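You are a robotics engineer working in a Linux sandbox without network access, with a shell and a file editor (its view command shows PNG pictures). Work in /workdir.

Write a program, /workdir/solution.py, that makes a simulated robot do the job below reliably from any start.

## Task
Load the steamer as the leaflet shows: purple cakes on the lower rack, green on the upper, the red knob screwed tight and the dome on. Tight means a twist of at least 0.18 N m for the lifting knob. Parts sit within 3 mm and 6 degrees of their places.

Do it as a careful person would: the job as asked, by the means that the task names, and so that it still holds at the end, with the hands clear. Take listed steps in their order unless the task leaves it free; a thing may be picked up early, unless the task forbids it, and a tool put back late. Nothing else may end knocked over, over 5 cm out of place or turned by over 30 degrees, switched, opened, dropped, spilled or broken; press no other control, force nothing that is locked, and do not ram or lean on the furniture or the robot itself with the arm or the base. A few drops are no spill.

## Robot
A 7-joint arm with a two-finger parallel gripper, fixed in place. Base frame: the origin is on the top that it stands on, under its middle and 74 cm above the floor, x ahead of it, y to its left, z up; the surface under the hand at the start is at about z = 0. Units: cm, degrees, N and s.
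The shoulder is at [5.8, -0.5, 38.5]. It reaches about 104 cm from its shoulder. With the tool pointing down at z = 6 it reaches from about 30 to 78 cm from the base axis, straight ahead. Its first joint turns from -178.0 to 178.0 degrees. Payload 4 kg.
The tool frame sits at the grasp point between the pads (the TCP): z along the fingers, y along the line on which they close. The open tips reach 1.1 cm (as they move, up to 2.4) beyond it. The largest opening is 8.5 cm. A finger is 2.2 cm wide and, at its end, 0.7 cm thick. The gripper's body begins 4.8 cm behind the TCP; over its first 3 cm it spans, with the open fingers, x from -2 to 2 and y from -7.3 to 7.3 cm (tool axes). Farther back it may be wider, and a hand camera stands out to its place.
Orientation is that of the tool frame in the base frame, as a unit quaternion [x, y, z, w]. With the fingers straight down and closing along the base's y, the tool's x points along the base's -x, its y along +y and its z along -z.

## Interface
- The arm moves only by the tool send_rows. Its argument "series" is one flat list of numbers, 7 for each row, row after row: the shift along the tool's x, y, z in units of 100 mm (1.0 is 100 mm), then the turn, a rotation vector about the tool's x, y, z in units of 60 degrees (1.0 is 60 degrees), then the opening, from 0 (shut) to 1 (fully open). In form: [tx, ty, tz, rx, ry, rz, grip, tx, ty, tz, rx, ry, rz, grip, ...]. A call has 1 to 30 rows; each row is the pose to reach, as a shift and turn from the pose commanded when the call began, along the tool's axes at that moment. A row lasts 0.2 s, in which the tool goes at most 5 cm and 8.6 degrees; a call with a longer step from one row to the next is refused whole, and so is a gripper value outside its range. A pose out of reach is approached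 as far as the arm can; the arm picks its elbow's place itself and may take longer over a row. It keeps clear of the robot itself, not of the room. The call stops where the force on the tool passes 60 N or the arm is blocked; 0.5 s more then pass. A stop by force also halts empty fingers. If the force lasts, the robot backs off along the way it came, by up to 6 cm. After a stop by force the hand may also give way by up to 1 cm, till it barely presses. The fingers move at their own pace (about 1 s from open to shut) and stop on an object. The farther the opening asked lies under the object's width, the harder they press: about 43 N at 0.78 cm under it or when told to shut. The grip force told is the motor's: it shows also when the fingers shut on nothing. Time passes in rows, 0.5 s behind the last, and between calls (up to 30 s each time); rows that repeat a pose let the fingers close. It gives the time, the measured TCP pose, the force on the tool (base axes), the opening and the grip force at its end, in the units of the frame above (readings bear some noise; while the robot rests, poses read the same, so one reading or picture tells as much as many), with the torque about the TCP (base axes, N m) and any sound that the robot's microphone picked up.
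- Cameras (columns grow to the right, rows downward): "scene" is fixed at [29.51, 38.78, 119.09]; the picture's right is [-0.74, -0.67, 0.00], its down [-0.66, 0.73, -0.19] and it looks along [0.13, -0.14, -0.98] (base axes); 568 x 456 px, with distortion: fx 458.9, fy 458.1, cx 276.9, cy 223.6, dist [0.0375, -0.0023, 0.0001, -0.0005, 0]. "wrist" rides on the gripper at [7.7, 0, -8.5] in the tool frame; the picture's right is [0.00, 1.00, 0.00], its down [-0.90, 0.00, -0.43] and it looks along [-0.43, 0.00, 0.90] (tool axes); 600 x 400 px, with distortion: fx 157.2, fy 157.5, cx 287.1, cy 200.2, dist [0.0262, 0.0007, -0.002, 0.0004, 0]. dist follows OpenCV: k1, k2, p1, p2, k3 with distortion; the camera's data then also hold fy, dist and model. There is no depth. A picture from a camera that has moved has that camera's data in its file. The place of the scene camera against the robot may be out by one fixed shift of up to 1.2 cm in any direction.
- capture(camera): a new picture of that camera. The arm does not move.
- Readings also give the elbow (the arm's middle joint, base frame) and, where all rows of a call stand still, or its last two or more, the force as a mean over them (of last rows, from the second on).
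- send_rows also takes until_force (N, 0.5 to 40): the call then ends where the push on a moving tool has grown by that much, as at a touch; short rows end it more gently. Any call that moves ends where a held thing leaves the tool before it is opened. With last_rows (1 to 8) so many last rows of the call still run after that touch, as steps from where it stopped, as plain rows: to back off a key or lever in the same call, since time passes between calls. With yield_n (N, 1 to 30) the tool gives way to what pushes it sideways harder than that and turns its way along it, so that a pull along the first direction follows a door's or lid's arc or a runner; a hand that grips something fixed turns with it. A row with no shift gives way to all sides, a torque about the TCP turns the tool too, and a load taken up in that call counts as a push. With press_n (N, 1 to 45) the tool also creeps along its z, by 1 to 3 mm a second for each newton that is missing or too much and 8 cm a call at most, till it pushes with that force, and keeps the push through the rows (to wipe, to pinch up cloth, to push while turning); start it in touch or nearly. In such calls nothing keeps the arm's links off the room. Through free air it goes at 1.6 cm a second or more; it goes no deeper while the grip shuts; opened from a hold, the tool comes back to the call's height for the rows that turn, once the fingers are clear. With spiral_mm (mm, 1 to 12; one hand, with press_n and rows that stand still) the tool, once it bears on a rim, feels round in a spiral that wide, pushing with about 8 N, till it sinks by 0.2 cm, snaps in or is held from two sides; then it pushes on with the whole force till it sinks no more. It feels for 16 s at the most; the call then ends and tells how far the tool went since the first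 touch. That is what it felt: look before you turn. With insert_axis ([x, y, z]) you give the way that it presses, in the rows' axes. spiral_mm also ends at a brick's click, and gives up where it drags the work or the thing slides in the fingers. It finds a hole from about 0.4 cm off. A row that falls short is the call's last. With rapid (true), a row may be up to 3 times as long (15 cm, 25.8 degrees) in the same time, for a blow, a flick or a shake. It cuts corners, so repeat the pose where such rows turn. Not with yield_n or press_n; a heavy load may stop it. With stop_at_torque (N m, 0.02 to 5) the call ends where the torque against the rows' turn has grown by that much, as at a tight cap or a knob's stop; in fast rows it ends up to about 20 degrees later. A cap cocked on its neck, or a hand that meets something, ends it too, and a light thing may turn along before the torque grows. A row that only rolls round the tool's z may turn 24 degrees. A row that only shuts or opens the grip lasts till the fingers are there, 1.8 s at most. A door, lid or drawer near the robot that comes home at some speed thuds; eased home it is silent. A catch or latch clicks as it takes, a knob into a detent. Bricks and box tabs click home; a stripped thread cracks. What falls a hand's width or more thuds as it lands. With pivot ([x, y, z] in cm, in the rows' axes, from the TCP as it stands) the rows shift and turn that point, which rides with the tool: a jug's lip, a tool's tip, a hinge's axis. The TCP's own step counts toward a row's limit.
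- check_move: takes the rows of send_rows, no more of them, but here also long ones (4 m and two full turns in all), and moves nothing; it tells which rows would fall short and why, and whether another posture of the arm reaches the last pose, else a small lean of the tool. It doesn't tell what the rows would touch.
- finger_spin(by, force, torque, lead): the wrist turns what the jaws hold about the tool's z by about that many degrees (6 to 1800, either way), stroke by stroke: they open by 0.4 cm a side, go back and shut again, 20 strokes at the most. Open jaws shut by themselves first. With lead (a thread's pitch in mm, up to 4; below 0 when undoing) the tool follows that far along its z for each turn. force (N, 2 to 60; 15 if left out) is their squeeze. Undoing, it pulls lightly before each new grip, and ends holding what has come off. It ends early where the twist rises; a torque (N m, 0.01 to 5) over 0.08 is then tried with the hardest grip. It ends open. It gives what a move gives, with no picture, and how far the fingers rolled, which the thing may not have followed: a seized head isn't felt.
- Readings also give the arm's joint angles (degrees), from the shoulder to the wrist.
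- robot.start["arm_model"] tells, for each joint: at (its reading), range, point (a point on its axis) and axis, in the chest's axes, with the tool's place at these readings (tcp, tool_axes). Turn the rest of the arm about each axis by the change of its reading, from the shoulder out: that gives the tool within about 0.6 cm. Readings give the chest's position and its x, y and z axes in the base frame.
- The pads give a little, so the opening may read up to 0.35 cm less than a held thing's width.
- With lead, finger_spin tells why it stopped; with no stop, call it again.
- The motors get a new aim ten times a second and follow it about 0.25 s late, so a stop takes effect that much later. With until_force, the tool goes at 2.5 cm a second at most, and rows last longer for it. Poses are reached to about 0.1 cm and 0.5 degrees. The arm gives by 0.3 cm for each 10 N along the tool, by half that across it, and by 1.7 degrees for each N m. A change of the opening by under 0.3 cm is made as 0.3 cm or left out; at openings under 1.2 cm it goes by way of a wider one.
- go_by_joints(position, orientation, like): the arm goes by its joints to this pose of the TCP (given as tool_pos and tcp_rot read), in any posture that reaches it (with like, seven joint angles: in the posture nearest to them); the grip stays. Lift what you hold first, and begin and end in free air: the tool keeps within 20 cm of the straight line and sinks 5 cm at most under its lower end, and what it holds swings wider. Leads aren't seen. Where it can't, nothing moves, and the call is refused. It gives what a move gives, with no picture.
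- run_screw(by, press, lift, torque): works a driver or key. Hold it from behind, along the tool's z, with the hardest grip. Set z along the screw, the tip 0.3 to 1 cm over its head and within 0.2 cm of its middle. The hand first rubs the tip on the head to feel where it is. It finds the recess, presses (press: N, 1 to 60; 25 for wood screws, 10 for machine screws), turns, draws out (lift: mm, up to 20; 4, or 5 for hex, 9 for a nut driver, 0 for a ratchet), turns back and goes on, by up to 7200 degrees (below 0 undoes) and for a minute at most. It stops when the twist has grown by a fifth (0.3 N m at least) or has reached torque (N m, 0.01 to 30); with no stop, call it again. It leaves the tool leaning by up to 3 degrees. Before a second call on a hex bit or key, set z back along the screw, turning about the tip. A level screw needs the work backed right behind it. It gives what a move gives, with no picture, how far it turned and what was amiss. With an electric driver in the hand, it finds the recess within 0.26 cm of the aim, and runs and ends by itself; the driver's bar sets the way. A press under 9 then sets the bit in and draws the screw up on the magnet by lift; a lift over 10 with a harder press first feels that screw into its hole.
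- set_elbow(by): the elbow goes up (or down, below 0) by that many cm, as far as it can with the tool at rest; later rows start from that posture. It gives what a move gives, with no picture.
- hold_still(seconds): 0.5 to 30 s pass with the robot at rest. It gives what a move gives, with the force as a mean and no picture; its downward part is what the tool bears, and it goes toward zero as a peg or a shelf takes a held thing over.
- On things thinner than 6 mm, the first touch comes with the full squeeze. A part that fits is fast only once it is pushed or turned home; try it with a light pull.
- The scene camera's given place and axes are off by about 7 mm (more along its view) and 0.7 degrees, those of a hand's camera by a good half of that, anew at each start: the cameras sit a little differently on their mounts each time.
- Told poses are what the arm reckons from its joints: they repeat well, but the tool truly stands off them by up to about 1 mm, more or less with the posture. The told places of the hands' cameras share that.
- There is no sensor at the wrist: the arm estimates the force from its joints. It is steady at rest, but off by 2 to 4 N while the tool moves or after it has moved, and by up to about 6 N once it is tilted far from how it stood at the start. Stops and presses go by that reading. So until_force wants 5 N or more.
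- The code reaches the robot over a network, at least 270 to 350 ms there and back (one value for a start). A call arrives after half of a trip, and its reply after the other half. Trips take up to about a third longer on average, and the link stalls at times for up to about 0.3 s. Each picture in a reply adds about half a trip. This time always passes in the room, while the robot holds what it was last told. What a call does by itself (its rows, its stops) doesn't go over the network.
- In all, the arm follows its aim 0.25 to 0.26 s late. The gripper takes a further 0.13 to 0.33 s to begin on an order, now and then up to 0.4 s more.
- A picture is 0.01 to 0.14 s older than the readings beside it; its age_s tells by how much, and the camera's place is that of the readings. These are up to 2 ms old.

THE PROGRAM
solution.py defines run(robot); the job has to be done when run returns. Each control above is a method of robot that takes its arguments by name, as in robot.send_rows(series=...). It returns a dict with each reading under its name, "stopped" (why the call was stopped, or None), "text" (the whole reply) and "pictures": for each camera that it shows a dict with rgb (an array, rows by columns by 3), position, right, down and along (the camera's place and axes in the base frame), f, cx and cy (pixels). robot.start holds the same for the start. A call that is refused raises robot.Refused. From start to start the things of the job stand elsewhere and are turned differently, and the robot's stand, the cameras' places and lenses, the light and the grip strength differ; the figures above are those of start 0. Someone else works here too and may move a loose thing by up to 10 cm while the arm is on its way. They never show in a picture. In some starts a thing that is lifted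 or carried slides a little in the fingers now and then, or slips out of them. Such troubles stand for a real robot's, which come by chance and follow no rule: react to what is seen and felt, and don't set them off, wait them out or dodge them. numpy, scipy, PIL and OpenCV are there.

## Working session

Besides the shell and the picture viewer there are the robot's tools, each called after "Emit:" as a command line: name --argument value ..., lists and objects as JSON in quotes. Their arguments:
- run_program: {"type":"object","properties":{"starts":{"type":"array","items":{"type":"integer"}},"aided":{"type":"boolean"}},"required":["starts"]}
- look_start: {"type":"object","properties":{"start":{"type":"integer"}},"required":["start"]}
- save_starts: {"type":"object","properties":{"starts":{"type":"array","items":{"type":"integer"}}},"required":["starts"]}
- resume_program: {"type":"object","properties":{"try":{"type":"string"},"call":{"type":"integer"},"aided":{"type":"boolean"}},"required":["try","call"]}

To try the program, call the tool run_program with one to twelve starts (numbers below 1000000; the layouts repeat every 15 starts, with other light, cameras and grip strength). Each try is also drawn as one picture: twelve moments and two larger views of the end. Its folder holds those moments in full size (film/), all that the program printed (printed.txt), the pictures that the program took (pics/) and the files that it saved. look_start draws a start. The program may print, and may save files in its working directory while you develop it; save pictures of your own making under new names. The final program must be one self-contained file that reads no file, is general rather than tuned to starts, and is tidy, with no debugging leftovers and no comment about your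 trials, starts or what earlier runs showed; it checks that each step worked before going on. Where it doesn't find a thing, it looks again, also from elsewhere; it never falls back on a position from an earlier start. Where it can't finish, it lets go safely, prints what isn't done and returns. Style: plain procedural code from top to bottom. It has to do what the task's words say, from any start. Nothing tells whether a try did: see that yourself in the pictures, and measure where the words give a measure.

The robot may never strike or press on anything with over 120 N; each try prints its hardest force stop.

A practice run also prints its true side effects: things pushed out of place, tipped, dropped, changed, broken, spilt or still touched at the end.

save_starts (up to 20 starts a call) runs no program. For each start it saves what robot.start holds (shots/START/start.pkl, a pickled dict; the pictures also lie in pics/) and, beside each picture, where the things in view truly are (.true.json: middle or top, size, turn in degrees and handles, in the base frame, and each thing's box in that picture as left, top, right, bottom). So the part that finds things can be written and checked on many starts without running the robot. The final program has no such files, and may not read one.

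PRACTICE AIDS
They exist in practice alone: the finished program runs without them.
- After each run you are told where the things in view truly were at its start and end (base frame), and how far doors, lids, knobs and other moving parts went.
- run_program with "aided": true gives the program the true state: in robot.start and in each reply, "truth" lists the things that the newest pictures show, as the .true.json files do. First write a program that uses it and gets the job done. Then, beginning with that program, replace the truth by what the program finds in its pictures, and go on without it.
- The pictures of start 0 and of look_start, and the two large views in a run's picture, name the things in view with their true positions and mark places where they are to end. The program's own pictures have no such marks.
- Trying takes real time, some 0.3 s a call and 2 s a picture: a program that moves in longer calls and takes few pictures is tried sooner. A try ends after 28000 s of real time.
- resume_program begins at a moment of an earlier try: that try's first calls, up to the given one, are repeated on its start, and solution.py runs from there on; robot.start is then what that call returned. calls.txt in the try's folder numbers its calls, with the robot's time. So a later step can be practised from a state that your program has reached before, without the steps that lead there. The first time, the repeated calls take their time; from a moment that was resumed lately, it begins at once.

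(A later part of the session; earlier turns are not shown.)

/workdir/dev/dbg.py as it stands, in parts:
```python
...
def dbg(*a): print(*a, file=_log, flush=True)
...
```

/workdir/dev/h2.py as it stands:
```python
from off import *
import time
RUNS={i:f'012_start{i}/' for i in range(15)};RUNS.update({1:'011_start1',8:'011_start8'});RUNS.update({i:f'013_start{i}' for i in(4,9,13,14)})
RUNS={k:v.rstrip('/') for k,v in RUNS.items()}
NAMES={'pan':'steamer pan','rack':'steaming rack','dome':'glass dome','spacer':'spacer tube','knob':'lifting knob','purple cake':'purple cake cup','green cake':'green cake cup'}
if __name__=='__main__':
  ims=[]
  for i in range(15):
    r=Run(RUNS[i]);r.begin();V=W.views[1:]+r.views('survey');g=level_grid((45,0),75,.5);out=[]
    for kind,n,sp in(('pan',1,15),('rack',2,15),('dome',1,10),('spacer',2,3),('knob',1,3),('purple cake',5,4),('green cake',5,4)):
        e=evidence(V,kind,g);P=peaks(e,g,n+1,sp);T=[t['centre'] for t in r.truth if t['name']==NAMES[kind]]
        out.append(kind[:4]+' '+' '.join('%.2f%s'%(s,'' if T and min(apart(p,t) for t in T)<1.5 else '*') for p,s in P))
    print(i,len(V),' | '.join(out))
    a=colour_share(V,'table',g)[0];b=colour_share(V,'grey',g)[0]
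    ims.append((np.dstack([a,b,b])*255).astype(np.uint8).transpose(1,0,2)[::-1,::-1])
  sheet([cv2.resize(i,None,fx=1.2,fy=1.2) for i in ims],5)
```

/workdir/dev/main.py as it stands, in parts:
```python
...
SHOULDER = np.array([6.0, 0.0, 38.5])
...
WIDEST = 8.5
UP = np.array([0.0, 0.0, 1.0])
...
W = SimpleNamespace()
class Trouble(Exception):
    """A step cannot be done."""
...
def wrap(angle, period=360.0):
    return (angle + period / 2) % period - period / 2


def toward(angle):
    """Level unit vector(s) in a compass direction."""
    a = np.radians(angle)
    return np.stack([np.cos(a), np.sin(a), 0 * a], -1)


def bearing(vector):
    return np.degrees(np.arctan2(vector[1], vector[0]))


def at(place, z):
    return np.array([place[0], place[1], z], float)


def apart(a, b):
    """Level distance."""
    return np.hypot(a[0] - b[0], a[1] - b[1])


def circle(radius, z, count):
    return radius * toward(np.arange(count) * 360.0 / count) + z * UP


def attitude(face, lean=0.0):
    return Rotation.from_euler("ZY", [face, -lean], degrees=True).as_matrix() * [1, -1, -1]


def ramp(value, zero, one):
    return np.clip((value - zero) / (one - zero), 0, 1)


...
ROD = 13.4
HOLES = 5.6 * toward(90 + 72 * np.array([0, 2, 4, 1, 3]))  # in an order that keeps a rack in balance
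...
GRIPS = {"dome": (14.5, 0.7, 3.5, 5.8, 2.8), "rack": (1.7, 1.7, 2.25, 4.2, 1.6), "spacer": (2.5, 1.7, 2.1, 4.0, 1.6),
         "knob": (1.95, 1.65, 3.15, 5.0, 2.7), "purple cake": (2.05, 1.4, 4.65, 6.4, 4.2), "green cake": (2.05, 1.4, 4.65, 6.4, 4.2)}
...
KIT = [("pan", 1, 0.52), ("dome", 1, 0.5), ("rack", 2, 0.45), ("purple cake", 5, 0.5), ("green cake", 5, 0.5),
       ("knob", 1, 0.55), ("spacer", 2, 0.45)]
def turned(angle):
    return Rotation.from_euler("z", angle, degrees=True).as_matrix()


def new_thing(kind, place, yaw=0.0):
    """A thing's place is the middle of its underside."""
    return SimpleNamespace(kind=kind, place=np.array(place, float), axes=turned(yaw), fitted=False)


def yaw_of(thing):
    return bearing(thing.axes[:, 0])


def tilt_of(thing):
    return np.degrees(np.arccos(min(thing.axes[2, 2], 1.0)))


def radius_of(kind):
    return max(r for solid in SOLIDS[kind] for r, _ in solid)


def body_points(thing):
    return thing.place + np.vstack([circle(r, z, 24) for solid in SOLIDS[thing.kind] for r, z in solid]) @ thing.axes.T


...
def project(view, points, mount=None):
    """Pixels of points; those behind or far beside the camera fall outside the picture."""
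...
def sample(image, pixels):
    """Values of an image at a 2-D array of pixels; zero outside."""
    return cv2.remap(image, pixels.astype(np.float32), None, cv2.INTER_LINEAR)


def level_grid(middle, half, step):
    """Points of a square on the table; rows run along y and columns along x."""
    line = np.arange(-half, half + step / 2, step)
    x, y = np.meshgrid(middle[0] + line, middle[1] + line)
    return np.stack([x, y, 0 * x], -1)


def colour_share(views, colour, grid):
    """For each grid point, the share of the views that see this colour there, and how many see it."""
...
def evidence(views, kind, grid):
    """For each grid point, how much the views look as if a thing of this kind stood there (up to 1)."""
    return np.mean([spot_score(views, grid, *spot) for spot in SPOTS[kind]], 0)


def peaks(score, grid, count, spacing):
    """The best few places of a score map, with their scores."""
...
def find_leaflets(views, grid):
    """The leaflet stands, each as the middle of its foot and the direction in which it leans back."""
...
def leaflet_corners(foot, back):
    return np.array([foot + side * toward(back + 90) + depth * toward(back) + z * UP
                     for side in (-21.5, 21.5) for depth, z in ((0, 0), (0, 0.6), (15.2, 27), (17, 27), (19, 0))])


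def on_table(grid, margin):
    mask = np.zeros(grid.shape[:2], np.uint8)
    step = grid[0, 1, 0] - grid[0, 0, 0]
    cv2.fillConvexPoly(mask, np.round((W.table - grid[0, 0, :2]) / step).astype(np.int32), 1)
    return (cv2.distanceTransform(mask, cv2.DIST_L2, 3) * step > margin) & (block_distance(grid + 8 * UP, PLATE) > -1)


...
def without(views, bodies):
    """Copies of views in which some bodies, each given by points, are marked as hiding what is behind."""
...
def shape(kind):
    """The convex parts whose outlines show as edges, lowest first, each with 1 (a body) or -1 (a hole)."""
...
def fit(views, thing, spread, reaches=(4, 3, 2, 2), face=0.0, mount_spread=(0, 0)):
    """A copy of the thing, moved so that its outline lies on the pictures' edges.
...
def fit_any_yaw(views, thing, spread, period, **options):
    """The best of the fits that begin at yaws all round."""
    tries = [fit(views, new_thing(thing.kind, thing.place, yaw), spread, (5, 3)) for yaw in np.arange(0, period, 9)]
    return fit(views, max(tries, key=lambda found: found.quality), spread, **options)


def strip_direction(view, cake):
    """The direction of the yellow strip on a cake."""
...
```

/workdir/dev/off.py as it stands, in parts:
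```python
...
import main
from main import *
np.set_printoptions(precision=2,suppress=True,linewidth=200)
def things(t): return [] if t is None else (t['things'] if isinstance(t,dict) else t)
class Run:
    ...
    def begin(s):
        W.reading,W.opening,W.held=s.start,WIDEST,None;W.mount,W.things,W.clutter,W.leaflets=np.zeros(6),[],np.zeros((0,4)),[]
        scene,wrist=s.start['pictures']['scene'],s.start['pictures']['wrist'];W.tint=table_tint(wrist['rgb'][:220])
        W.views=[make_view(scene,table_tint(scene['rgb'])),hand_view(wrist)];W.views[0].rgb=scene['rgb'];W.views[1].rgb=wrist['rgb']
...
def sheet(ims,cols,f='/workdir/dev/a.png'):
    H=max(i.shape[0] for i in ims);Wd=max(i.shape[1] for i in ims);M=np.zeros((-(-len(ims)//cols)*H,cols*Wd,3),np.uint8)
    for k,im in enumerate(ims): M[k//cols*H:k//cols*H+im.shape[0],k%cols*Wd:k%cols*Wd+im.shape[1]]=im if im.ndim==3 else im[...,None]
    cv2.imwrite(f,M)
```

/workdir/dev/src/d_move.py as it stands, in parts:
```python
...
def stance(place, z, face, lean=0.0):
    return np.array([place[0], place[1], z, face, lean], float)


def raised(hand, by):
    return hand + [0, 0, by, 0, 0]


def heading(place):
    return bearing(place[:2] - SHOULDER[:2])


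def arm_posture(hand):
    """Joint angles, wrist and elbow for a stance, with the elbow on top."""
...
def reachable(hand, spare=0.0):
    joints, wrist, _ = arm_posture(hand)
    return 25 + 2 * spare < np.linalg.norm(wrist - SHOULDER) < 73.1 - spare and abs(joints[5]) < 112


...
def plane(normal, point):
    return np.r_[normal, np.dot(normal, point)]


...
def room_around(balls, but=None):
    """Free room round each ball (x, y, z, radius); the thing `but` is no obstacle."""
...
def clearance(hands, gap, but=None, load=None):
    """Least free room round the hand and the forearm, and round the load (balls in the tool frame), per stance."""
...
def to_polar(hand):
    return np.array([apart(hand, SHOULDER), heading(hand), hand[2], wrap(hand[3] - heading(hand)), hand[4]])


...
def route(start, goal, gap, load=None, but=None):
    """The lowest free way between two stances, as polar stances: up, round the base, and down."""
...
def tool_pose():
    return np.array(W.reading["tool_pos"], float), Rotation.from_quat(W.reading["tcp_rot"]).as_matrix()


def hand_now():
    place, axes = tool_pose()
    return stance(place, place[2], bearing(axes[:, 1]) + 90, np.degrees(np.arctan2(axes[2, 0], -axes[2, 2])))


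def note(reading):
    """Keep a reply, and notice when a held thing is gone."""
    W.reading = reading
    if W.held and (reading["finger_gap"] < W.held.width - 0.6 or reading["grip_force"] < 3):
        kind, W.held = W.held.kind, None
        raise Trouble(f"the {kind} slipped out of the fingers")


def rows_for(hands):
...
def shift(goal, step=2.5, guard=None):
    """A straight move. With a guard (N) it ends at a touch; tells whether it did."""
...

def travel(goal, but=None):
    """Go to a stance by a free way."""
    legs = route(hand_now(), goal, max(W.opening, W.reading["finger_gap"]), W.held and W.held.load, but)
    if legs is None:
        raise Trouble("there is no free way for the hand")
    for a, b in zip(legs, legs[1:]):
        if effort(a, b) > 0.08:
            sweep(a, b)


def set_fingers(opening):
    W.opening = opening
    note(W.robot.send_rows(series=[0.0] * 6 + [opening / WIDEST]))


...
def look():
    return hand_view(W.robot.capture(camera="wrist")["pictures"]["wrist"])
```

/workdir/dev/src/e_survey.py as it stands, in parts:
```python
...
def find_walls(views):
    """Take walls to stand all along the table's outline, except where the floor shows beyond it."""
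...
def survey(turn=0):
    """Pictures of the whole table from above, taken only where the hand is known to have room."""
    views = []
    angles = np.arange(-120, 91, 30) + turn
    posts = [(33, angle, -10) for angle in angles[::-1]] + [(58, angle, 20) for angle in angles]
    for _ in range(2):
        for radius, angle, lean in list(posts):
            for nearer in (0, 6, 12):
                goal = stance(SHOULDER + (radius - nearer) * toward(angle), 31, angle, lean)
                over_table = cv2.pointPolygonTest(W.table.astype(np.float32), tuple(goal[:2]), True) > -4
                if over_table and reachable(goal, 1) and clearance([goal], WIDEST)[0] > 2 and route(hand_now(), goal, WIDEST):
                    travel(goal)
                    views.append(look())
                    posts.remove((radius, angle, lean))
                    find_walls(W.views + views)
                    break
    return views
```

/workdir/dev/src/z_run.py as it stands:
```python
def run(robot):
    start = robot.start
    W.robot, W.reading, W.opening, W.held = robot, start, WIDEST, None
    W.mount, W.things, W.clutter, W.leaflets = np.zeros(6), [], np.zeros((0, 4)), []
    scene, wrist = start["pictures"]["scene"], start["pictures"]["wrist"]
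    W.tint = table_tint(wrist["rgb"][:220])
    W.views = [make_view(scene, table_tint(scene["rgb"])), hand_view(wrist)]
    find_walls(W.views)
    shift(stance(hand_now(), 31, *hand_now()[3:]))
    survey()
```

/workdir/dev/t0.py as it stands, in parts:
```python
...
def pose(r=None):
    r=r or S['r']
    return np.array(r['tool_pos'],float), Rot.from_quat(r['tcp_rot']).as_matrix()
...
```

```bash
cd /workdir/dev; cat >> src/e_survey.py <<'E'
def find_clutter(views):
    """Posts for all that stands on the table and is not known; each is as high as the views leave possible."""
    grid = level_grid((45, 0), 75, 1.5)
    solid, tops = on_table(grid, 2.5), np.zeros(grid.shape[:2])
    for z in np.arange(0.5, 14, 1.5):
        share, count = colour_share(views, "table", grid + z * UP)
        solid &= (count > 0.9) & (share < 0.12)
        tops[solid] = z + 1.5
    W.clutter = np.c_[grid[..., :2].reshape(-1, 2), np.full(tops.size, 1.2), tops.ravel()][tops.ravel() > 0]


def take_stock(views):
    """Find the leaflets and the parts that are not in the steamer yet; gives the kinds that are missing."""
    stands = [(foot, back) for foot, back, score in find_leaflets(views, level_grid((45, 0), 90, 1.0)) if score > 0.58]
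    W.leaflets = [np.array([plane(-toward(back), foot), plane(toward(back), foot + 19 * toward(back)), plane(UP, 27 * UP),
                            plane(0.5 * UP - 0.866 * toward(back), foot + 0.6 * UP)]
                           + [plane(toward(back + side), foot + 21.5 * toward(back + side)) for side in (-90, 90)])
                  for foot, back in stands]
    W.things, missing = list(W.stack), []
    views = without(views, [leaflet_corners(*stand) for stand in stands] + [body_points(thing) for thing in W.stack])
    grid = level_grid((45, 0), 75, 0.5)
    for kind, number, least in KIT:
        free = on_table(grid, 2)
        for thing in W.things:
            free &= np.linalg.norm(grid - at(thing.place, 0), axis=-1) > radius_of(thing.kind) + (2.1 if thing.kind == "pan" else 0.6)
        remote = 0.002 * np.linalg.norm(grid - W.things[0].place, axis=-1) if W.things else 0 * free
        number -= sum(thing.kind == kind for thing in W.stack)
        for place, score in peaks(evidence(views, kind, grid) * free * (1 - remote), grid, number, 1.8 * radius_of(kind)):
            if score < 0.9 * least:
                missing.append(kind)
                continue
            W.things.append(new_thing(kind, place))
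            if kind in ("pan", "dome"):
                views = without(views, [body_points(W.things[-1])])
    if "pan" not in missing and not W.stack:
        pan = W.things[0]
        pan.axes = fit_any_yaw(views, pan, (1, 1, 0, 0, 0, 10), 180).axes
        if stands:
            back = min(stands, key=lambda stand: apart(stand[0], pan.place))[1]
            pan.axes = turned(back - 90 + wrap(yaw_of(pan) - back + 90, 180))
    find_clutter(without(views, [thing.place + (body_points(thing) - thing.place) * 1.15 for thing in W.things]))
    return missing


def search_table():
    """Survey the table, and again from other places while parts are missing."""
    views = []
    for turn in (0, 15):
        views += survey(turn)
        if not take_stock(views):
            break
    return views


def viewpoint(target, face, back, z, choices=(0,)):
    """A free stance, about this far behind a target and near this face, from which the camera sees it."""
    for turn in choices:
        for rise, nearer in ((0, 0), (4, 0), (0, 5), (4, 5), (4, -4), (4, 10), (9, 0)):
            hand = stance(target - back * toward(face + turn) - nearer * toward(heading(target)), z + rise, face + turn)
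            if (abs(to_polar(hand)[3]) < 160 and reachable(hand, 0.5)
                    and clearance([hand], W.opening, None, W.held and W.held.load)[0] > 1.0 and way_to(hand)):
                return hand
    return None


def views_round(thing, posts):
    """Views of a thing from several sides; posts are (face against the thing's heading, distance behind it, height)."""
    views = []
    for turn, back, z in posts:
        hand = viewpoint(thing.place, heading(thing.place) + turn, back, z, (0, -0.3 * turn))
        if hand is not None:
            travel(hand)
            views.append(look())
    return views


def relocate(thing, views):
    """Move a thing to where the views show one of its kind near by; tells whether they do."""
    grid = level_grid(thing.place, 14, 0.25) + thing.place[2] * UP
    away = np.linalg.norm(grid - thing.place, axis=-1)
    score = evidence(views, thing.kind, grid) * (1 - 0.015 * away)
    for other in W.things:
        if other is not thing and (other not in W.stack or thing not in W.stack):
            score *= np.linalg.norm(grid - at(other.place, thing.place[2]), axis=-1) > radius_of(other.kind)
    place, best = peaks(score, grid, 1, radius_of(thing.kind))[0]
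    if best > 0.3:
        thing.place = place
    return best > 0.3


def calibrate():
    """Find how the hand camera sits on its mount, from views of a rack from all round."""
    posts = [(-120, 3, 14), (-80, 3, 7), (-30, 5, 18), (0, 4, 8), (40, 3, 13), (80, 3, 7), (120, 3, 14)]
    for _ in range(2):
        for rack in sorted(loose("rack"), key=lambda rack: abs(apart(rack.place, SHOULDER) - 50)):
            views = views_round(rack, posts)
            if len(views) < 4 or not relocate(rack, views):
                continue
            found = fit_any_yaw(views, rack, (1, 1, 0, 0, 0, 10), 72, reaches=(12, 10, 8, 6, 4, 3, 2, 2), mount_spread=(0.6, 0.6))
            dbg("calibrate", len(views), found.place, found.mount, found.quality)
            if found.quality > 0.7:
                W.mount = found.mount
                return
            relocate(rack, views[-2:])
    raise Trouble("the hand camera could not be calibrated")


def loose(kind):
    return [thing for thing in W.things if thing.kind == kind and thing not in W.stack]


E
cat > src/f_hand.py <<'E'
# ---------------------------------------------------------------- picking up and setting down

FACES = np.arange(-160, 161, 10)


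def holding(place, face):
    """The stance with this face that has the held thing upright at a place."""
    up = W.held.grip_axes[:, 2]
    lean = np.degrees(np.arctan2(up[0], -up[2]))
    return np.r_[place - attitude(face, lean) @ W.held.grip_place, face, lean]


def held_yaw():
    """The held thing's yaw against the hand's face."""
    return bearing(attitude(0, holding(UP, 0)[4]) @ W.held.grip_axes[:, 0])


def carried():
    """The held thing, with its pose brought up to date."""
    place, axes = tool_pose()
    W.held.place, W.held.axes = place + axes @ W.held.grip_place, axes @ W.held.grip_axes
    return W.held


def attach(thing, place, axes):
    """Take a thing to be in the fingers, with this pose."""
    tool_place, tool_axes = tool_pose()
    thing.grip_place, thing.grip_axes = (place - tool_place) @ tool_axes, tool_axes.T @ axes
    radius = radius_of(thing.kind)
    disc = np.vstack([circle(r, 0, int(4 * r) + 6) for r in np.arange(radius, 0, -1.5)])
    thing.load = np.c_[thing.grip_place + disc @ thing.grip_axes.T, np.zeros(len(disc))]
    W.held = thing


def grasp_stance(thing, face, lean):
    height, beyond = GRIPS[thing.kind][:2]
    return np.r_[thing.place + height * thing.axes[:, 2] - beyond * attitude(face, lean)[:, 2], face, lean]


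def choose_grasp(thing, suits):
    """The most upright grasp that has room; where there is a choice, one that suits the placing."""
    opening, options = GRIPS[thing.kind][3], []
    for lean in (0, 10, -10, 20, -20, 30, 40, 50, 58, 65):
        for turn in FACES:
            hand = grasp_stance(thing, heading(thing.place) + turn, lean)
            column = [raised(hand, rise) for rise in (0, 1.5, 3, 5)]
            if abs(to_polar(hand)[3]) < 165 and all(reachable(step, 0.3) for step in column):
                room = clearance(column, opening, thing).min()
                awkward = abs(turn) / 300 + abs(lean) / 25 + ramp(abs(arm_posture(hand)[0][5]), 20, 0)
                if room > 0.15:
                    options.append((min(room, 1.0) * 2 + (lean == 0 and suits(yaw_of(thing) - hand[3])) - awkward, hand))
    for _, hand in sorted(options, key=lambda option: -option[0])[:25]:
        if way_to(raised(hand, 5), thing):
            return hand
    raise Trouble(f"there is no room to grip the {thing.kind}")


def measure(thing, view):
    """Measure a loose thing in a close view; tells whether it is there."""
    views = without([view], [body_points(other) for other in W.things if other.kind in ("pan", "dome") and other is not thing])
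    if not relocate(thing, views):
        return False
    if thing.kind == "rack":
        found = fit_any_yaw([view], thing, (1, 1, 0, 0, 0, 10), 72)
    else:
        found = fit([view], thing, (1, 1, 0, 0, 0, 0), (6, 4, 3, 2, 2))
    dbg("measure", thing.kind, thing.place, found.place, found.quality)
    thing.fitted = found.quality > 0.5
    if thing.fitted:
        thing.place, thing.axes = found.place, turned(strip_direction(view, found)) if "cake" in thing.kind else found.axes
    return True


def pick(thing, suits):
    """Look at a thing from close by, grip it and lift it."""
    _, _, thing.width, opening, grip = GRIPS[thing.kind]
    set_fingers(opening)
    for _ in range(5):
        hand = choose_grasp(thing, suits)
        travel(raised(hand, 5), thing)
        expected = thing.place
        if not measure(thing, look()):
            raise Trouble(f"the {thing.kind} is not where it was")
        if thing.fitted and apart(expected, thing.place) < 1.2:
            break
    else:
        raise Trouble(f"the {thing.kind} does not stand as it should")
    hand = choose_grasp(thing, suits) if hand[4] == 0 else grasp_stance(thing, *hand[3:])
    travel(raised(hand, 5), thing)
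    shift(raised(hand, 3))
    if shift(hand, 0.5, guard=10):
        raise Trouble(f"the fingers met something beside the {thing.kind}")
    settle(hand)
    set_fingers(grip)
    if abs(W.reading["finger_gap"] - thing.width) > 0.3:
        set_fingers(opening)
        raise Trouble(f"the fingers did not get hold of the {thing.kind}")
    across = tool_pose()[1][:, 1]
    attach(thing, thing.place - across * ((thing.place - tool_pose()[0]) @ across), thing.axes)
    shift(raised(hand_now(), 5), 1.0)


def check_grip():
    """Measure how the held thing lies in the fingers now."""
    thing, view = carried(), look()
    spread = {"rack": (0.3, 0.1, 0.3, 1, 5, 5)}.get(thing.kind, (0.3, 0.05, 0.3, 0, 0, 0))
    found = fit([view], thing, spread, (6, 4, 3, 2, 2), hand_now()[3])
    dbg("grip", thing.kind, thing.grip_place, (found.place - thing.place) @ tool_pose()[1], tilt_of(found), wrap(yaw_of(found) - yaw_of(thing)), found.quality)
    if found.quality > 0.6 and thing.kind == "rack":
        attach(thing, found.place, found.axes)


def let_go(opening):
    thing, W.held = carried(), None
    set_fingers(opening)
    return thing


def set_down():
    """Stand the held thing on a free spot where the hand can take it from straight above."""
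    thing = carried()
    grid = level_grid(SHOULDER + [20, 0, 0], 50, 2.0)
    span = np.linalg.norm(grid - at(SHOULDER, 0), axis=-1)
    spots = grid[on_table(grid, radius_of(thing.kind) + 4) & (span > 32) & (span < 66)]
    room = room_around(np.c_[spots, np.full(len(spots), radius_of(thing.kind))])
    merit = 8 * np.minimum(room, 5) - np.linalg.norm(spots - thing.place, axis=1)
    for index in np.argsort(-merit)[:60]:
        for turn in sorted(FACES[::3], key=lambda turn: abs(turn - to_polar(hand_now())[3])):
            hand = holding(spots[index], heading(spots[index]) + turn)
            column = [raised(hand, rise) for rise in (0, 2, 5)]
            if (room[index] > 1 and all(reachable(step, 1) and abs(arm_posture(step)[0][5]) > 15 for step in column)
                    and clearance(column, GRIPS[thing.kind][3]).min() > 0.8 and way_to(column[-1])):
                travel(column[-1])
                check_grip()
                hand = holding(spots[index], hand[3])
                shift(raised(hand, 1.2), 1.0, guard=10)
                shift(raised(hand, 0.02), 0.15, guard=6)
                let_go(GRIPS[thing.kind][3])
                thing.place, thing.axes = at(thing.place, 0), turned(yaw_of(thing))
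                shift(raised(hand_now(), 5), 1.0)
                return
    raise Trouble(f"there is no free spot for the {thing.kind}")


def take(kind, suits=lambda yaw: True):
    """Get a thing of a kind into an upright grip; suits tells which yaws against the hand's face will do."""
    if not loose(kind):
        raise Trouble(f"no {kind} is to be seen")
    thing = min(loose(kind), key=lambda thing: apart(thing.place, W.stack[0].place))
    for _ in range(3):
        pick(thing, suits)
        if abs(hand_now()[4]) < 3 and suits(held_yaw()):
            return thing
        set_down()
    raise Trouble(f"no grip on the {kind} suits its place")


E
cat > src/g_job.py <<'E'
# ---------------------------------------------------------------- the steamer

def measure_pan():
    """Measure the pan from all round; what is in it goes with it."""
    pan = W.stack[0]
    for _ in range(3):
        views = views_round(pan, [(turn, 4, 18.5) for turn in (-130, -45, 45, 130)])
        views = without(views, [body_points(thing) for thing in W.stack[1:] if thing.place[2] > 8])
        guess = new_thing("pan", pan.place)
        found = fit(views, pan, (1, 1, 0, 0, 0, 5), (6, 4, 3, 2, 2))
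        dbg("pan", len(views), found.place, yaw_of(found), found.quality)
        if found.quality > 0.6:
            pan.place, pan.axes = found.place, found.axes
            return
    raise Trouble("the pan cannot be measured")


def racks():
    return [thing for thing in W.stack if thing.kind == "rack"]


def inspect(face):
    """Look into the steamer, and measure its top rack or else the pan; gives the view."""
    pan, held = W.stack[0], W.held
    back = max(7.5, radius_of(held.kind) + 4) if held else 7.5
    z = ROD + 1.8 + (held.grip_place[2] if held else 2.4)
    hand = viewpoint(pan.place, face, back, z, sorted(FACES, key=abs))
    if hand is None:
        raise Trouble("there is no room to look into the steamer")
    travel(hand)
    view = without([look()], [body_points(carried())] if held else [])[0]
    top = racks()[-1] if racks() else pan
    views = without([view], [body_points(thing) for thing in W.stack[W.stack.index(top) + 1:]])
    found = fit(views, top, (0.3, 0.3, 0, 0, 0, 1) if top is pan else (0.1, 0.1, 0.1, 3, 3, 3))
    dbg("inspect", top.kind, found.place, found.place - top.place, tilt_of(found), wrap(yaw_of(found) - yaw_of(pan), 72), found.quality)
    if top is not pan and found.quality > 0.4:
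        top.place, top.axes = found.place, found.axes
    return view


def free_faces(place, opening):
    """The faces with which the hand has room to go down to a TCP place and open there."""
    faces = heading(place) + FACES
    return [face for face in faces if reachable(stance(place, place[2], face), 0.5)
            and clearance([stance(place, place[2] + rise, face) for rise in (0, 2, 4, 7)], opening).min() > 0.1]


def over_rod(face):
    """Bring the held thing over the rod."""
    inspect(face)
    travel(holding(at(W.stack[0].place, ROD + 1.8), face))
    check_grip()
    shift(holding(at(W.stack[0].place, ROD + 0.7), face), 0.5)
    settle(holding(at(W.stack[0].place, ROD + 0.7), face))


def lower_to(z, step):
    """Lower the held thing straight down till its underside is at a height; tells whether it touched first."""
    return shift(raised(hand_now(), z - carried().place[2]), step, guard=6)


def slide_on_rod(face, low):
    """Thread the held thing on the rod, feeling for the bore where it catches, and lower it."""
    over_rod(face)
    for _ in range(5):
        touched = carried().place[2] > ROD - 2 and lower_to(ROD - 2.2, 0.2) or lower_to(low, 0.6)
        if not touched or carried().place[2] < low + 0.4:
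            return
        note(W.robot.send_rows(series=rows_for([hand_now()] * 2), press_n=6, spiral_mm=4 if carried().place[2] > ROD - 0.6 else 2))
        if carried().place[2] < low + 0.4:
            return
    raise Trouble(f"the {W.held.kind} does not go on the rod")


def leave(thing, seat, opening):
    """Let go of a thing that has reached its seat, and lift the hand out of the steamer."""
    let_go(opening)
    thing.place, thing.axes = seat, turned(yaw_of(thing))
    W.stack.append(thing)
    shift(stance(hand_now(), max(ROD + 4.2, hand_now()[2] + 4), *hand_now()[3:]), 1.5)


def load_spacer(z):
    spacer, seat = take("spacer"), at(W.stack[0].place, z)
    slide_on_rod(heading(seat), max(z + 0.1, 4.5))
    leave(spacer, at(W.stack[0].place, z), 3.2)
    view = inspect(heading(seat))
    found = fit([view], spacer, (0.05, 0.05, 0.3, 0, 0, 0))
    dbg("seated", found.place - spacer.place, found.quality)


def load_rack(z, yaw):
    pan = W.stack[0]
    rack = take("rack")
    for _ in range(2):
        check_grip()
    face = heading(pan.place) + wrap(yaw_of(pan) + yaw - held_yaw() - heading(pan.place), 72)
    slide_on_rod(face, max(z + 0.1, 5.3))
    leave(rack, at(pan.place, z), 3.2)
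    inspect(face)


def load_cake(kind, hole):
    pan, rack = W.stack[0], racks()[-1]

    def seat():
        return rack.place + rack.axes @ (hole - 1.3 * UP)

    faces = free_faces(seat() + 3.9 * UP, 5.6)

    def faces_for(yaw):
        return [face + off for face in faces for off in [wrap(yaw_of(pan) - yaw - face, 180)] if abs(off) < 5.5]

    cake = take(kind, lambda yaw: bool(faces_for(yaw)))
    face = min(faces_for(held_yaw()), key=lambda face: abs(face - heading(pan.place)))
    inspect(face)
    travel(holding(at(seat(), ROD + 1.8), face))
    shift(holding(seat() + 4.5 * UP, face))
    check_grip()
    settle(holding(seat() + 2.2 * UP, face))
    lower_to(seat()[2] + 0.4, 0.3)
    leave(cake, seat(), 5.6)
    view = inspect(face)
    cake.place, cake.axes = seat(), rack.axes @ turned(yaw_of(cake) - yaw_of(rack))
    found = fit([view], cake, (0.3, 0.3, 0.1, 0, 0, 0))
    dbg("seated", found.place - cake.place, wrap(strip_direction(view, found) - yaw_of(pan), 180), found.quality)


def screw_knob():
    pan = W.stack[0]
    knob = take("knob")
    over_rod(heading(pan.place) - 60)
    lower_to(ROD - 1.0, 0.1)
    W.held, stops = None, 0
    for _ in range(8):
        note(W.robot.finger_spin(by=720, force=15, torque=0.33, lead=1.25))
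        stops += "twist" in (W.reading["stopped"] or "")
        if stops == 2:
            break
    W.opening = 5.0
    set_fingers(5.0)
    knob.place, knob.axes = at(pan.place, 12.4), np.eye(3)
    W.stack.append(knob)
    shift(raised(hand_now(), 4), 1.0)
    inspect(hand_now()[3])


def put_dome():
    pan = W.stack[0]
    dome = take("dome")
    face = heading(pan.place)
    travel(holding(at(pan.place, 16.8), face))
    check_grip()
    settle(holding(at(pan.place, 16), face))
    lower_to(5.5, 1.0)
    lower_to(3.2, 0.2)
    leave(dome, at(pan.place, 3.4), 5.8)


E
python3 - <<'E'
p='src/d_move.py';s=open(p).read()
s=s.replace('''def travel(goal, but=None):
    """Go to a stance by a free way."""
    legs = route(hand_now(), goal, max(W.opening, W.reading["finger_gap"]), W.held and W.held.load, but)
''','''def settle(goal):
    """A straight move, with a correction where it ends a little off."""
    for _ in range(2):
        hand = hand_now()
        if np.linalg.norm(goal[:3] - hand[:3]) > 0.04 or abs(wrap(goal[3:] - hand[3:])).max() > 0.3:
            shift(goal, 1.0)


def way_to(goal, but=None):
    return route(hand_now(), goal, max(W.opening, W.reading["finger_gap"]), W.held and W.held.load, but)


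def travel(goal, but=None):
    """Go to a stance by a free way."""
    legs = way_to(goal, but)
''')
open(p,'w').write(s)
p='src/e_survey.py';s=open(p).read()
s=s.replace("route(hand_now(), goal, WIDEST)","way_to(goal)")
open(p,'w').write(s)
p='src/z_run.py';s=open(p).read()
s=s.replace("W.mount, W.things, W.clutter, W.leaflets = np.zeros(6), [], np.zeros((0, 4)), []","W.mount, W.things, W.stack, W.clutter, W.leaflets = np.zeros(6), [], [], np.zeros((0, 4)), []")
s=s.replace("    survey()\n","""    views = search_table()
    calibrate()
    take_stock(views)
    W.stack = [W.things[0]]
    measure_pan()
    for kind, z, yaw in (("purple cake", 1.6, 0), ("green cake", 7.0, 36)):
        load_spacer(z)
        load_rack(z + 3.1, yaw)
        for hole in HOLES:
            load_cake(kind, hole)
    screw_knob()
    put_dome()
""")
open(p,'w').write(s)
s=open('off.py').read()
s=s.replace("W.mount,W.things,W.clutter,W.leaflets=np.zeros(6),[],np.zeros((0,4)),[]","W.mount,W.things,W.stack,W.clutter,W.leaflets=np.zeros(6),[],[],np.zeros((0,4)),[]").replace("from main import *","from main import *\nmain.dbg=print")
open('off.py','w').write(s)
E
cat > h4.py <<'E'
from h2 import *
ims=[]
for i in map(int,sys.argv[1:]) if len(sys.argv)>1 else range(15):
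    r=Run(RUNS[i]);r.begin();V=r.views('survey');find_walls(W.views+V);t0=time.time()
    m=take_stock(V);t1=time.time();W.stack=[W.things[0]];W.opening=6;out=[]
    W.reading=dict(W.reading);
    for t in W.things[1:]:
        try: h=choose_grasp(t,lambda y:True);out.append('%s%d/%d'%(t.kind[0],to_polar(h)[3],h[4]) if h[4] else '')
        except Trouble as e: out.append('%s NONE %s'%(t.kind,t.place[:2]))
    print(i,m,W.things[0].place,round(yaw_of(W.things[0]),1),[t['yaw'] for t in r.truth if 'pan' in t['name']],len(W.leaflets),len(W.clutter),' '.join(o for o in out if o),'%.1f %.1f'%(t1-t0,time.time()-t1))
    g=level_grid((45,0),70,.4);im=sum(sample(v.rgb,project(v,g))*sample(v.clear,project(v,g))[...,None] for v in V)/(sum(sample(v.clear,project(v,g)) for v in V)[...,None]+1e-3)
    im=im[:,:,::-1].astype(np.uint8).copy();px=lambda p:tuple(np.round((p[:2]-g[0,0,:2])/.4).astype(int))
    for c in W.clutter: cv2.circle(im,px(c),1,(0,int(255-c[3]*17),255),-1)
    for t in W.things: cv2.circle(im,px(t.place),int(radius_of(t.kind)/.4),(255,255,0),1)
    ims.append(im.transpose(1,0,2)[::-1,::-1])
sheet(ims,5)
E
python3 h4.py
```

```text
0 [] [51.66  6.77  0.  ] -134.7 [] 1 136 p40/40 g39/-20 g0/-20 g0/30 green cake NONE [96.36 18.51] 3.6 4.4
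1 [] [ 41.43 -36.38   0.  ] -179.6 [] 1 274 r0/10 p-29/-20 p0/20 g0/-20 g0/30 g-10/40 s39/-20 3.7 4.7
2 [] [48.89  3.51  0.  ] -48.0 [] 1 129 p71/40 p0/-20 g50/10 g40/10 green cake NONE [74.93 31.64] g-142/40 3.5 8.6
3 [] [55.6  18.12  0.  ] -135.6 [] 1 64 r0/10 p-10/40 g-79/-10 g0/10 g-9/-20 g-10/40 g20/50 2.9 3.6
4 [] [ 41.59 -10.46   0.  ] -134.2 [] 2 234 p0/-20 p-29/-20 p160/30 g0/10 k0/-20 3.9 4.4
5 [] [55.07  3.03  0.  ] -135.3 [] 1 112 p0/-20 p0/20 g0/10 green cake NONE [101.69  14.34] 3.3 4.1
6 [] [ 31.48 -37.26   0.  ] 179.7 [180.0] 2 252 p0/-20 p0/-20 p0/10 g30/20 3.6 5.1
7 [] [48.72 -3.51  0.  ] -135.5 [-135.0] 2 191 p161/30 p0/-20 p0/10 g-30/20 g0/10 3.4 4.0
8 [] [ 37.06 -17.8    0.  ] -89.6 [-90.0] 2 238 r0/-20 p0/-20 3.7 5.2
9 [] [54.86  3.75  0.  ] -136.5 [] 1 102 p0/-20 g0/-20 g0/-20 g0/30 g0/10 s0/-20 spacer NONE [ 62.23 -19.73] 3.2 3.9
10 [] [ 41.72 -36.89   0.  ] -179.7 [] 1 233 r0/10 p0/20 g0/-20 g0/20 g0/30 s0/10 2.9 3.6
11 [] [48.54 -3.38  0.  ] -134.7 [] 2 199 p0/-20 p0/10 green cake NONE [94.58  5.89] 3.5 4.1
12 [] [48.72 -3.96  0.  ] -134.2 [] 1 185 p0/10 p0/-20 g0/10 g-142/40 green cake NONE [87.04 11.57] 2.6 5.3
13 [] [52.18  0.47  0.  ] -133.3 [] 1 201 p0/-20 g0/-20 g0/20 g-10/30 3.3 3.7
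14 [] [51.77  0.02  0.  ] -135.1 [] 1 175 p0/-20 p0/10 g0/-20 g0/-20 g0/10 3.4 4.1
```

View /workdir/dev/a.png

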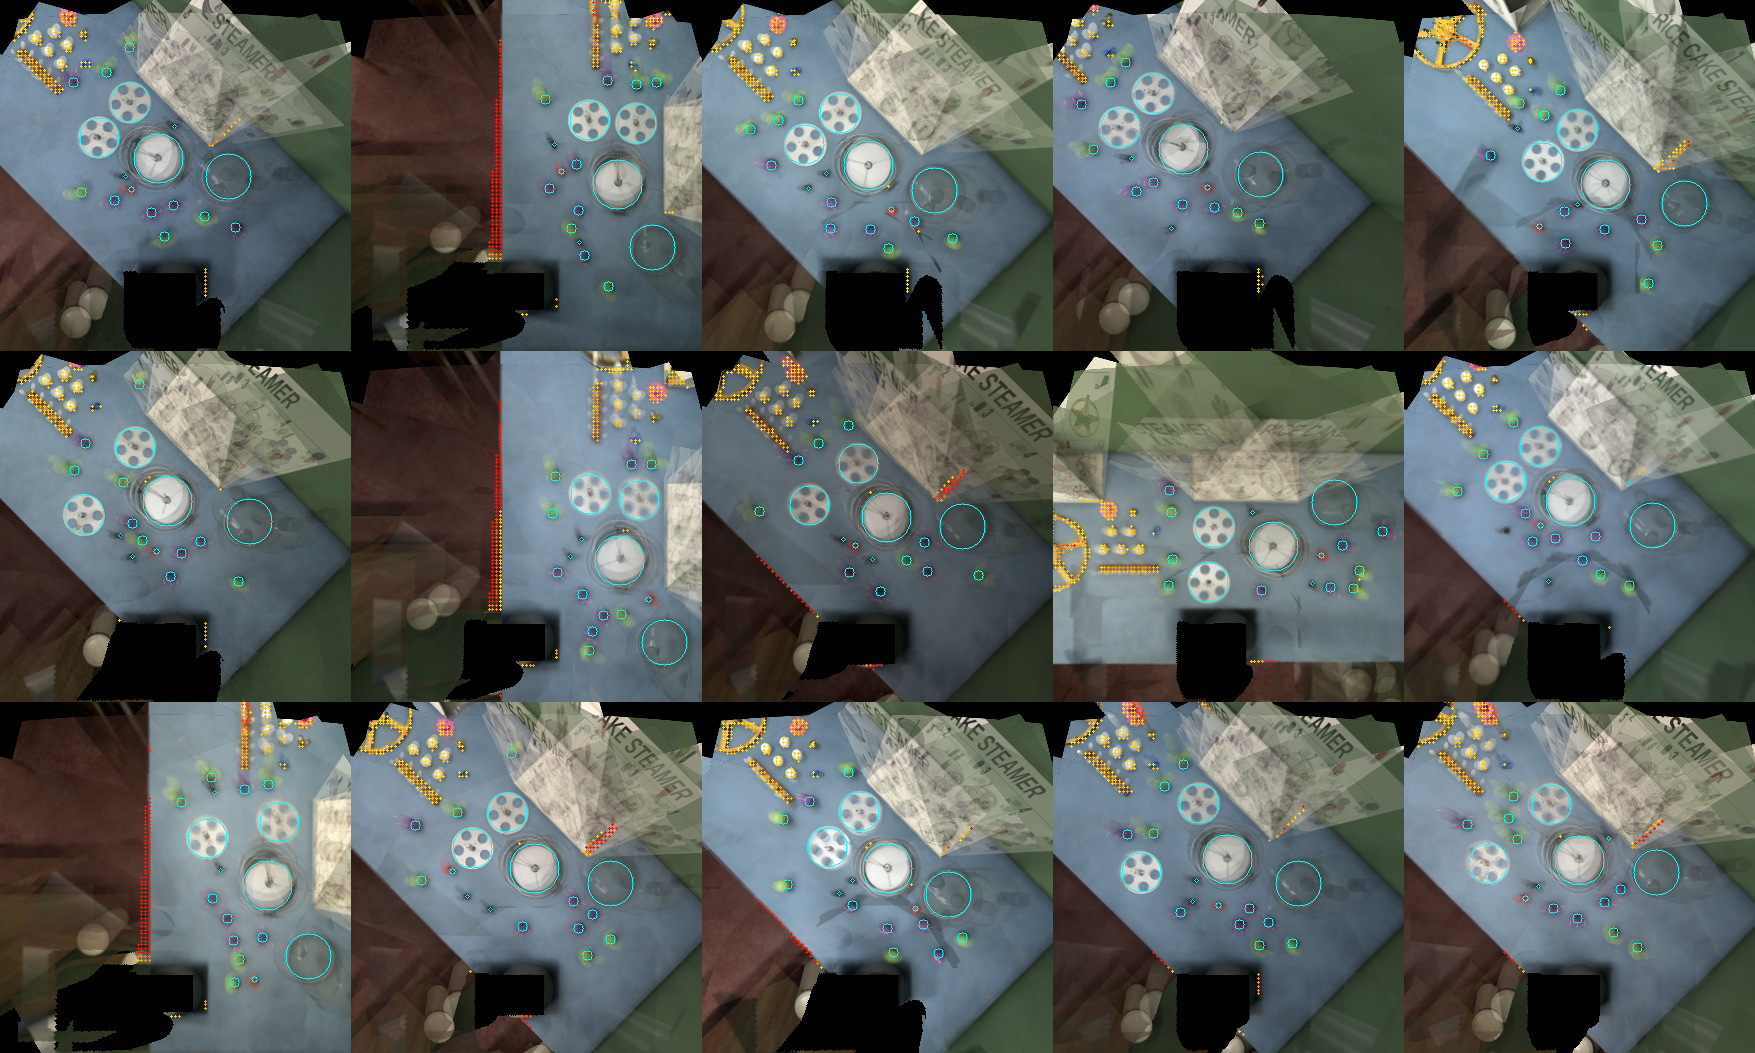

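```bash
cd /workdir/dev; cat > t4.py <<'E'
from h2 import *
from t2 import show
ims=[]
for i in (0,5,9,11,12,7):
    r=Run(RUNS[i]);r.begin();V=r.views('survey');find_walls(W.views+V)
    print(i,[t for t in r.truth if 'leaf' in t['name']],[(p.round(1),b,round(s,2)) for p,b,s in find_leaflets(V,level_grid((45,0),90,1.))[:2]],W.walls)
    p,b,s=find_leaflets(V,level_grid((45,0),90,1.))[0]
    v=min([v for v in V if v.hand[4]>5],key=lambda v:apart(v.hand,p+20*toward(b+90)));im=v.rgb[:,:,::-1].copy()
    for q in project(v,leaflet_corners(p,b)): cv2.circle(im,tuple(q.round().astype(int)),2,(0,0,255),-1)
    ims.append(im)
sheet(ims,3)
E
python3 t4.py
```

```text
0 [] [(array([72.3,  2.4,  0. ]), np.float64(315.0), 0.72), (array([56.9, 76.3,  0. ]), np.float64(138.0), 0.42)] [array([[  -0.,   -1.,    0., -100.]]), array([[  0.61,  -0.79,  -0.  , -29.82]]), array([[  0.97,  -0.26,  -0.  , -10.63]]), array([[  1.  ,  -0.04,  -0.  , -10.99]]), array([[  0.71,   0.71,   0.  , -24.75]]), array([[  0.,   1.,   0., -64.]]), array([[ -0.71,   0.71,   0.  , -68.59]]), array([[ -0.81,   0.59,   0.  , -82.42]]), array([[  -1.  ,   -0.08,    0.  , -125.01]])]
5 [] [(array([75.4, -1.5,  0. ]), np.float64(312.0), 0.78), (array([63.3, 75.8,  0. ]), np.float64(135.0), 0.41)] [array([[  0.97,  -0.26,  -0.  , -10.63]]), array([[  1.  ,   0.08,   0.  , -10.97]]), array([[  0.71,   0.71,   0.  , -24.75]]), array([[  0.,   1.,   0., -68.]]), array([[ -0.71,   0.7 ,   0.  , -73.4 ]]), array([[  -1.  ,   -0.1 ,    0.  , -121.08]])]
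9 [] [(array([75.1, -0.5,  0. ]), np.float64(315.0), 0.77), (array([70.3, 33.2,  0. ]), np.float64(231.0), 0.45)] [array([[  -0.,   -1.,    0., -100.]]), array([[  0.97,  -0.26,  -0.  , -10.63]]), array([[  0.99,   0.12,   0.  , -10.92]]), array([[  0.7 ,   0.72,   0.  , -23.48]]), array([[  0.,   1.,   0., -66.]]), array([[ -0.71,   0.71,   0.  , -73.54]]), array([[  -1.  ,   -0.03,    0.  , -129.76]]), array([[  -0.99,   -0.11,    0.  , -133.29]])]
11 [] [(array([119.9,  44. ,   0. ]), np.float64(315.0), 0.75), (array([71.3, -5.8,  0. ]), np.float64(312.0), 0.71)] [array([[  -0.,   -1.,    0., -100.]]), array([[  1.,   0.,   0., -29.]]), array([[  0.71,   0.71,   0.  , -33.94]]), array([[  0.,   1.,   0., -74.]]), array([[ -0.71,   0.71,   0.  , -73.54]]), array([[ -0.89,   0.45,   0.  , -96.15]]), array([[  -1.  ,    0.04,    0.  , -116.22]]), array([[  -1.  ,   -0.04,    0.  , -119.62]])]
12 [] [(array([68.9, -8.8,  0. ]), np.float64(315.0), 0.78), (array([ 31.3, -14.2,   0. ]), np.float64(342.0), 0.45)] [array([[  -0.,   -1.,    0., -100.]]), array([[  0.78,  -0.63,  -0.  , -11.17]]), array([[  1.,   0.,   0., -28.]]), array([[  0.71,   0.71,   0.  , -33.94]]), array([[  0.,   1.,   0., -75.]]), array([[ -0.7 ,   0.71,   0.  , -74.42]]), array([[  -1.  ,    0.09,    0.  , -119.93]])]
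7 [{'name': 'leaflet', 'centre': [75.7, -15.9, 13.3], 'size': [42.0, 19.3, 26.5], 'yaw': -135.0, 'tilt': 0, 'foot_top_z': [0.0, 26.5]}] [(array([121. ,  42.5,   0. ]), np.float64(318.0), 0.72), (array([72.2, -5.1,  0. ]), np.float64(312.0), 0.63)] [array([[  0.98,   0.2 ,   0.  , -32.56]]), array([[  0.71,   0.71,   0.  , -35.36]]), array([[  0.,   1.,   0., -76.]]), array([[ -0.7 ,   0.71,   0.  , -74.44]]), array([[ -0.89,   0.45,   0.  , -97.94]]), array([[  -0.99,    0.1 ,    0.  , -116.41]]), array([[  -0.93,   -0.37,    0.  , -131.1 ]])]
```

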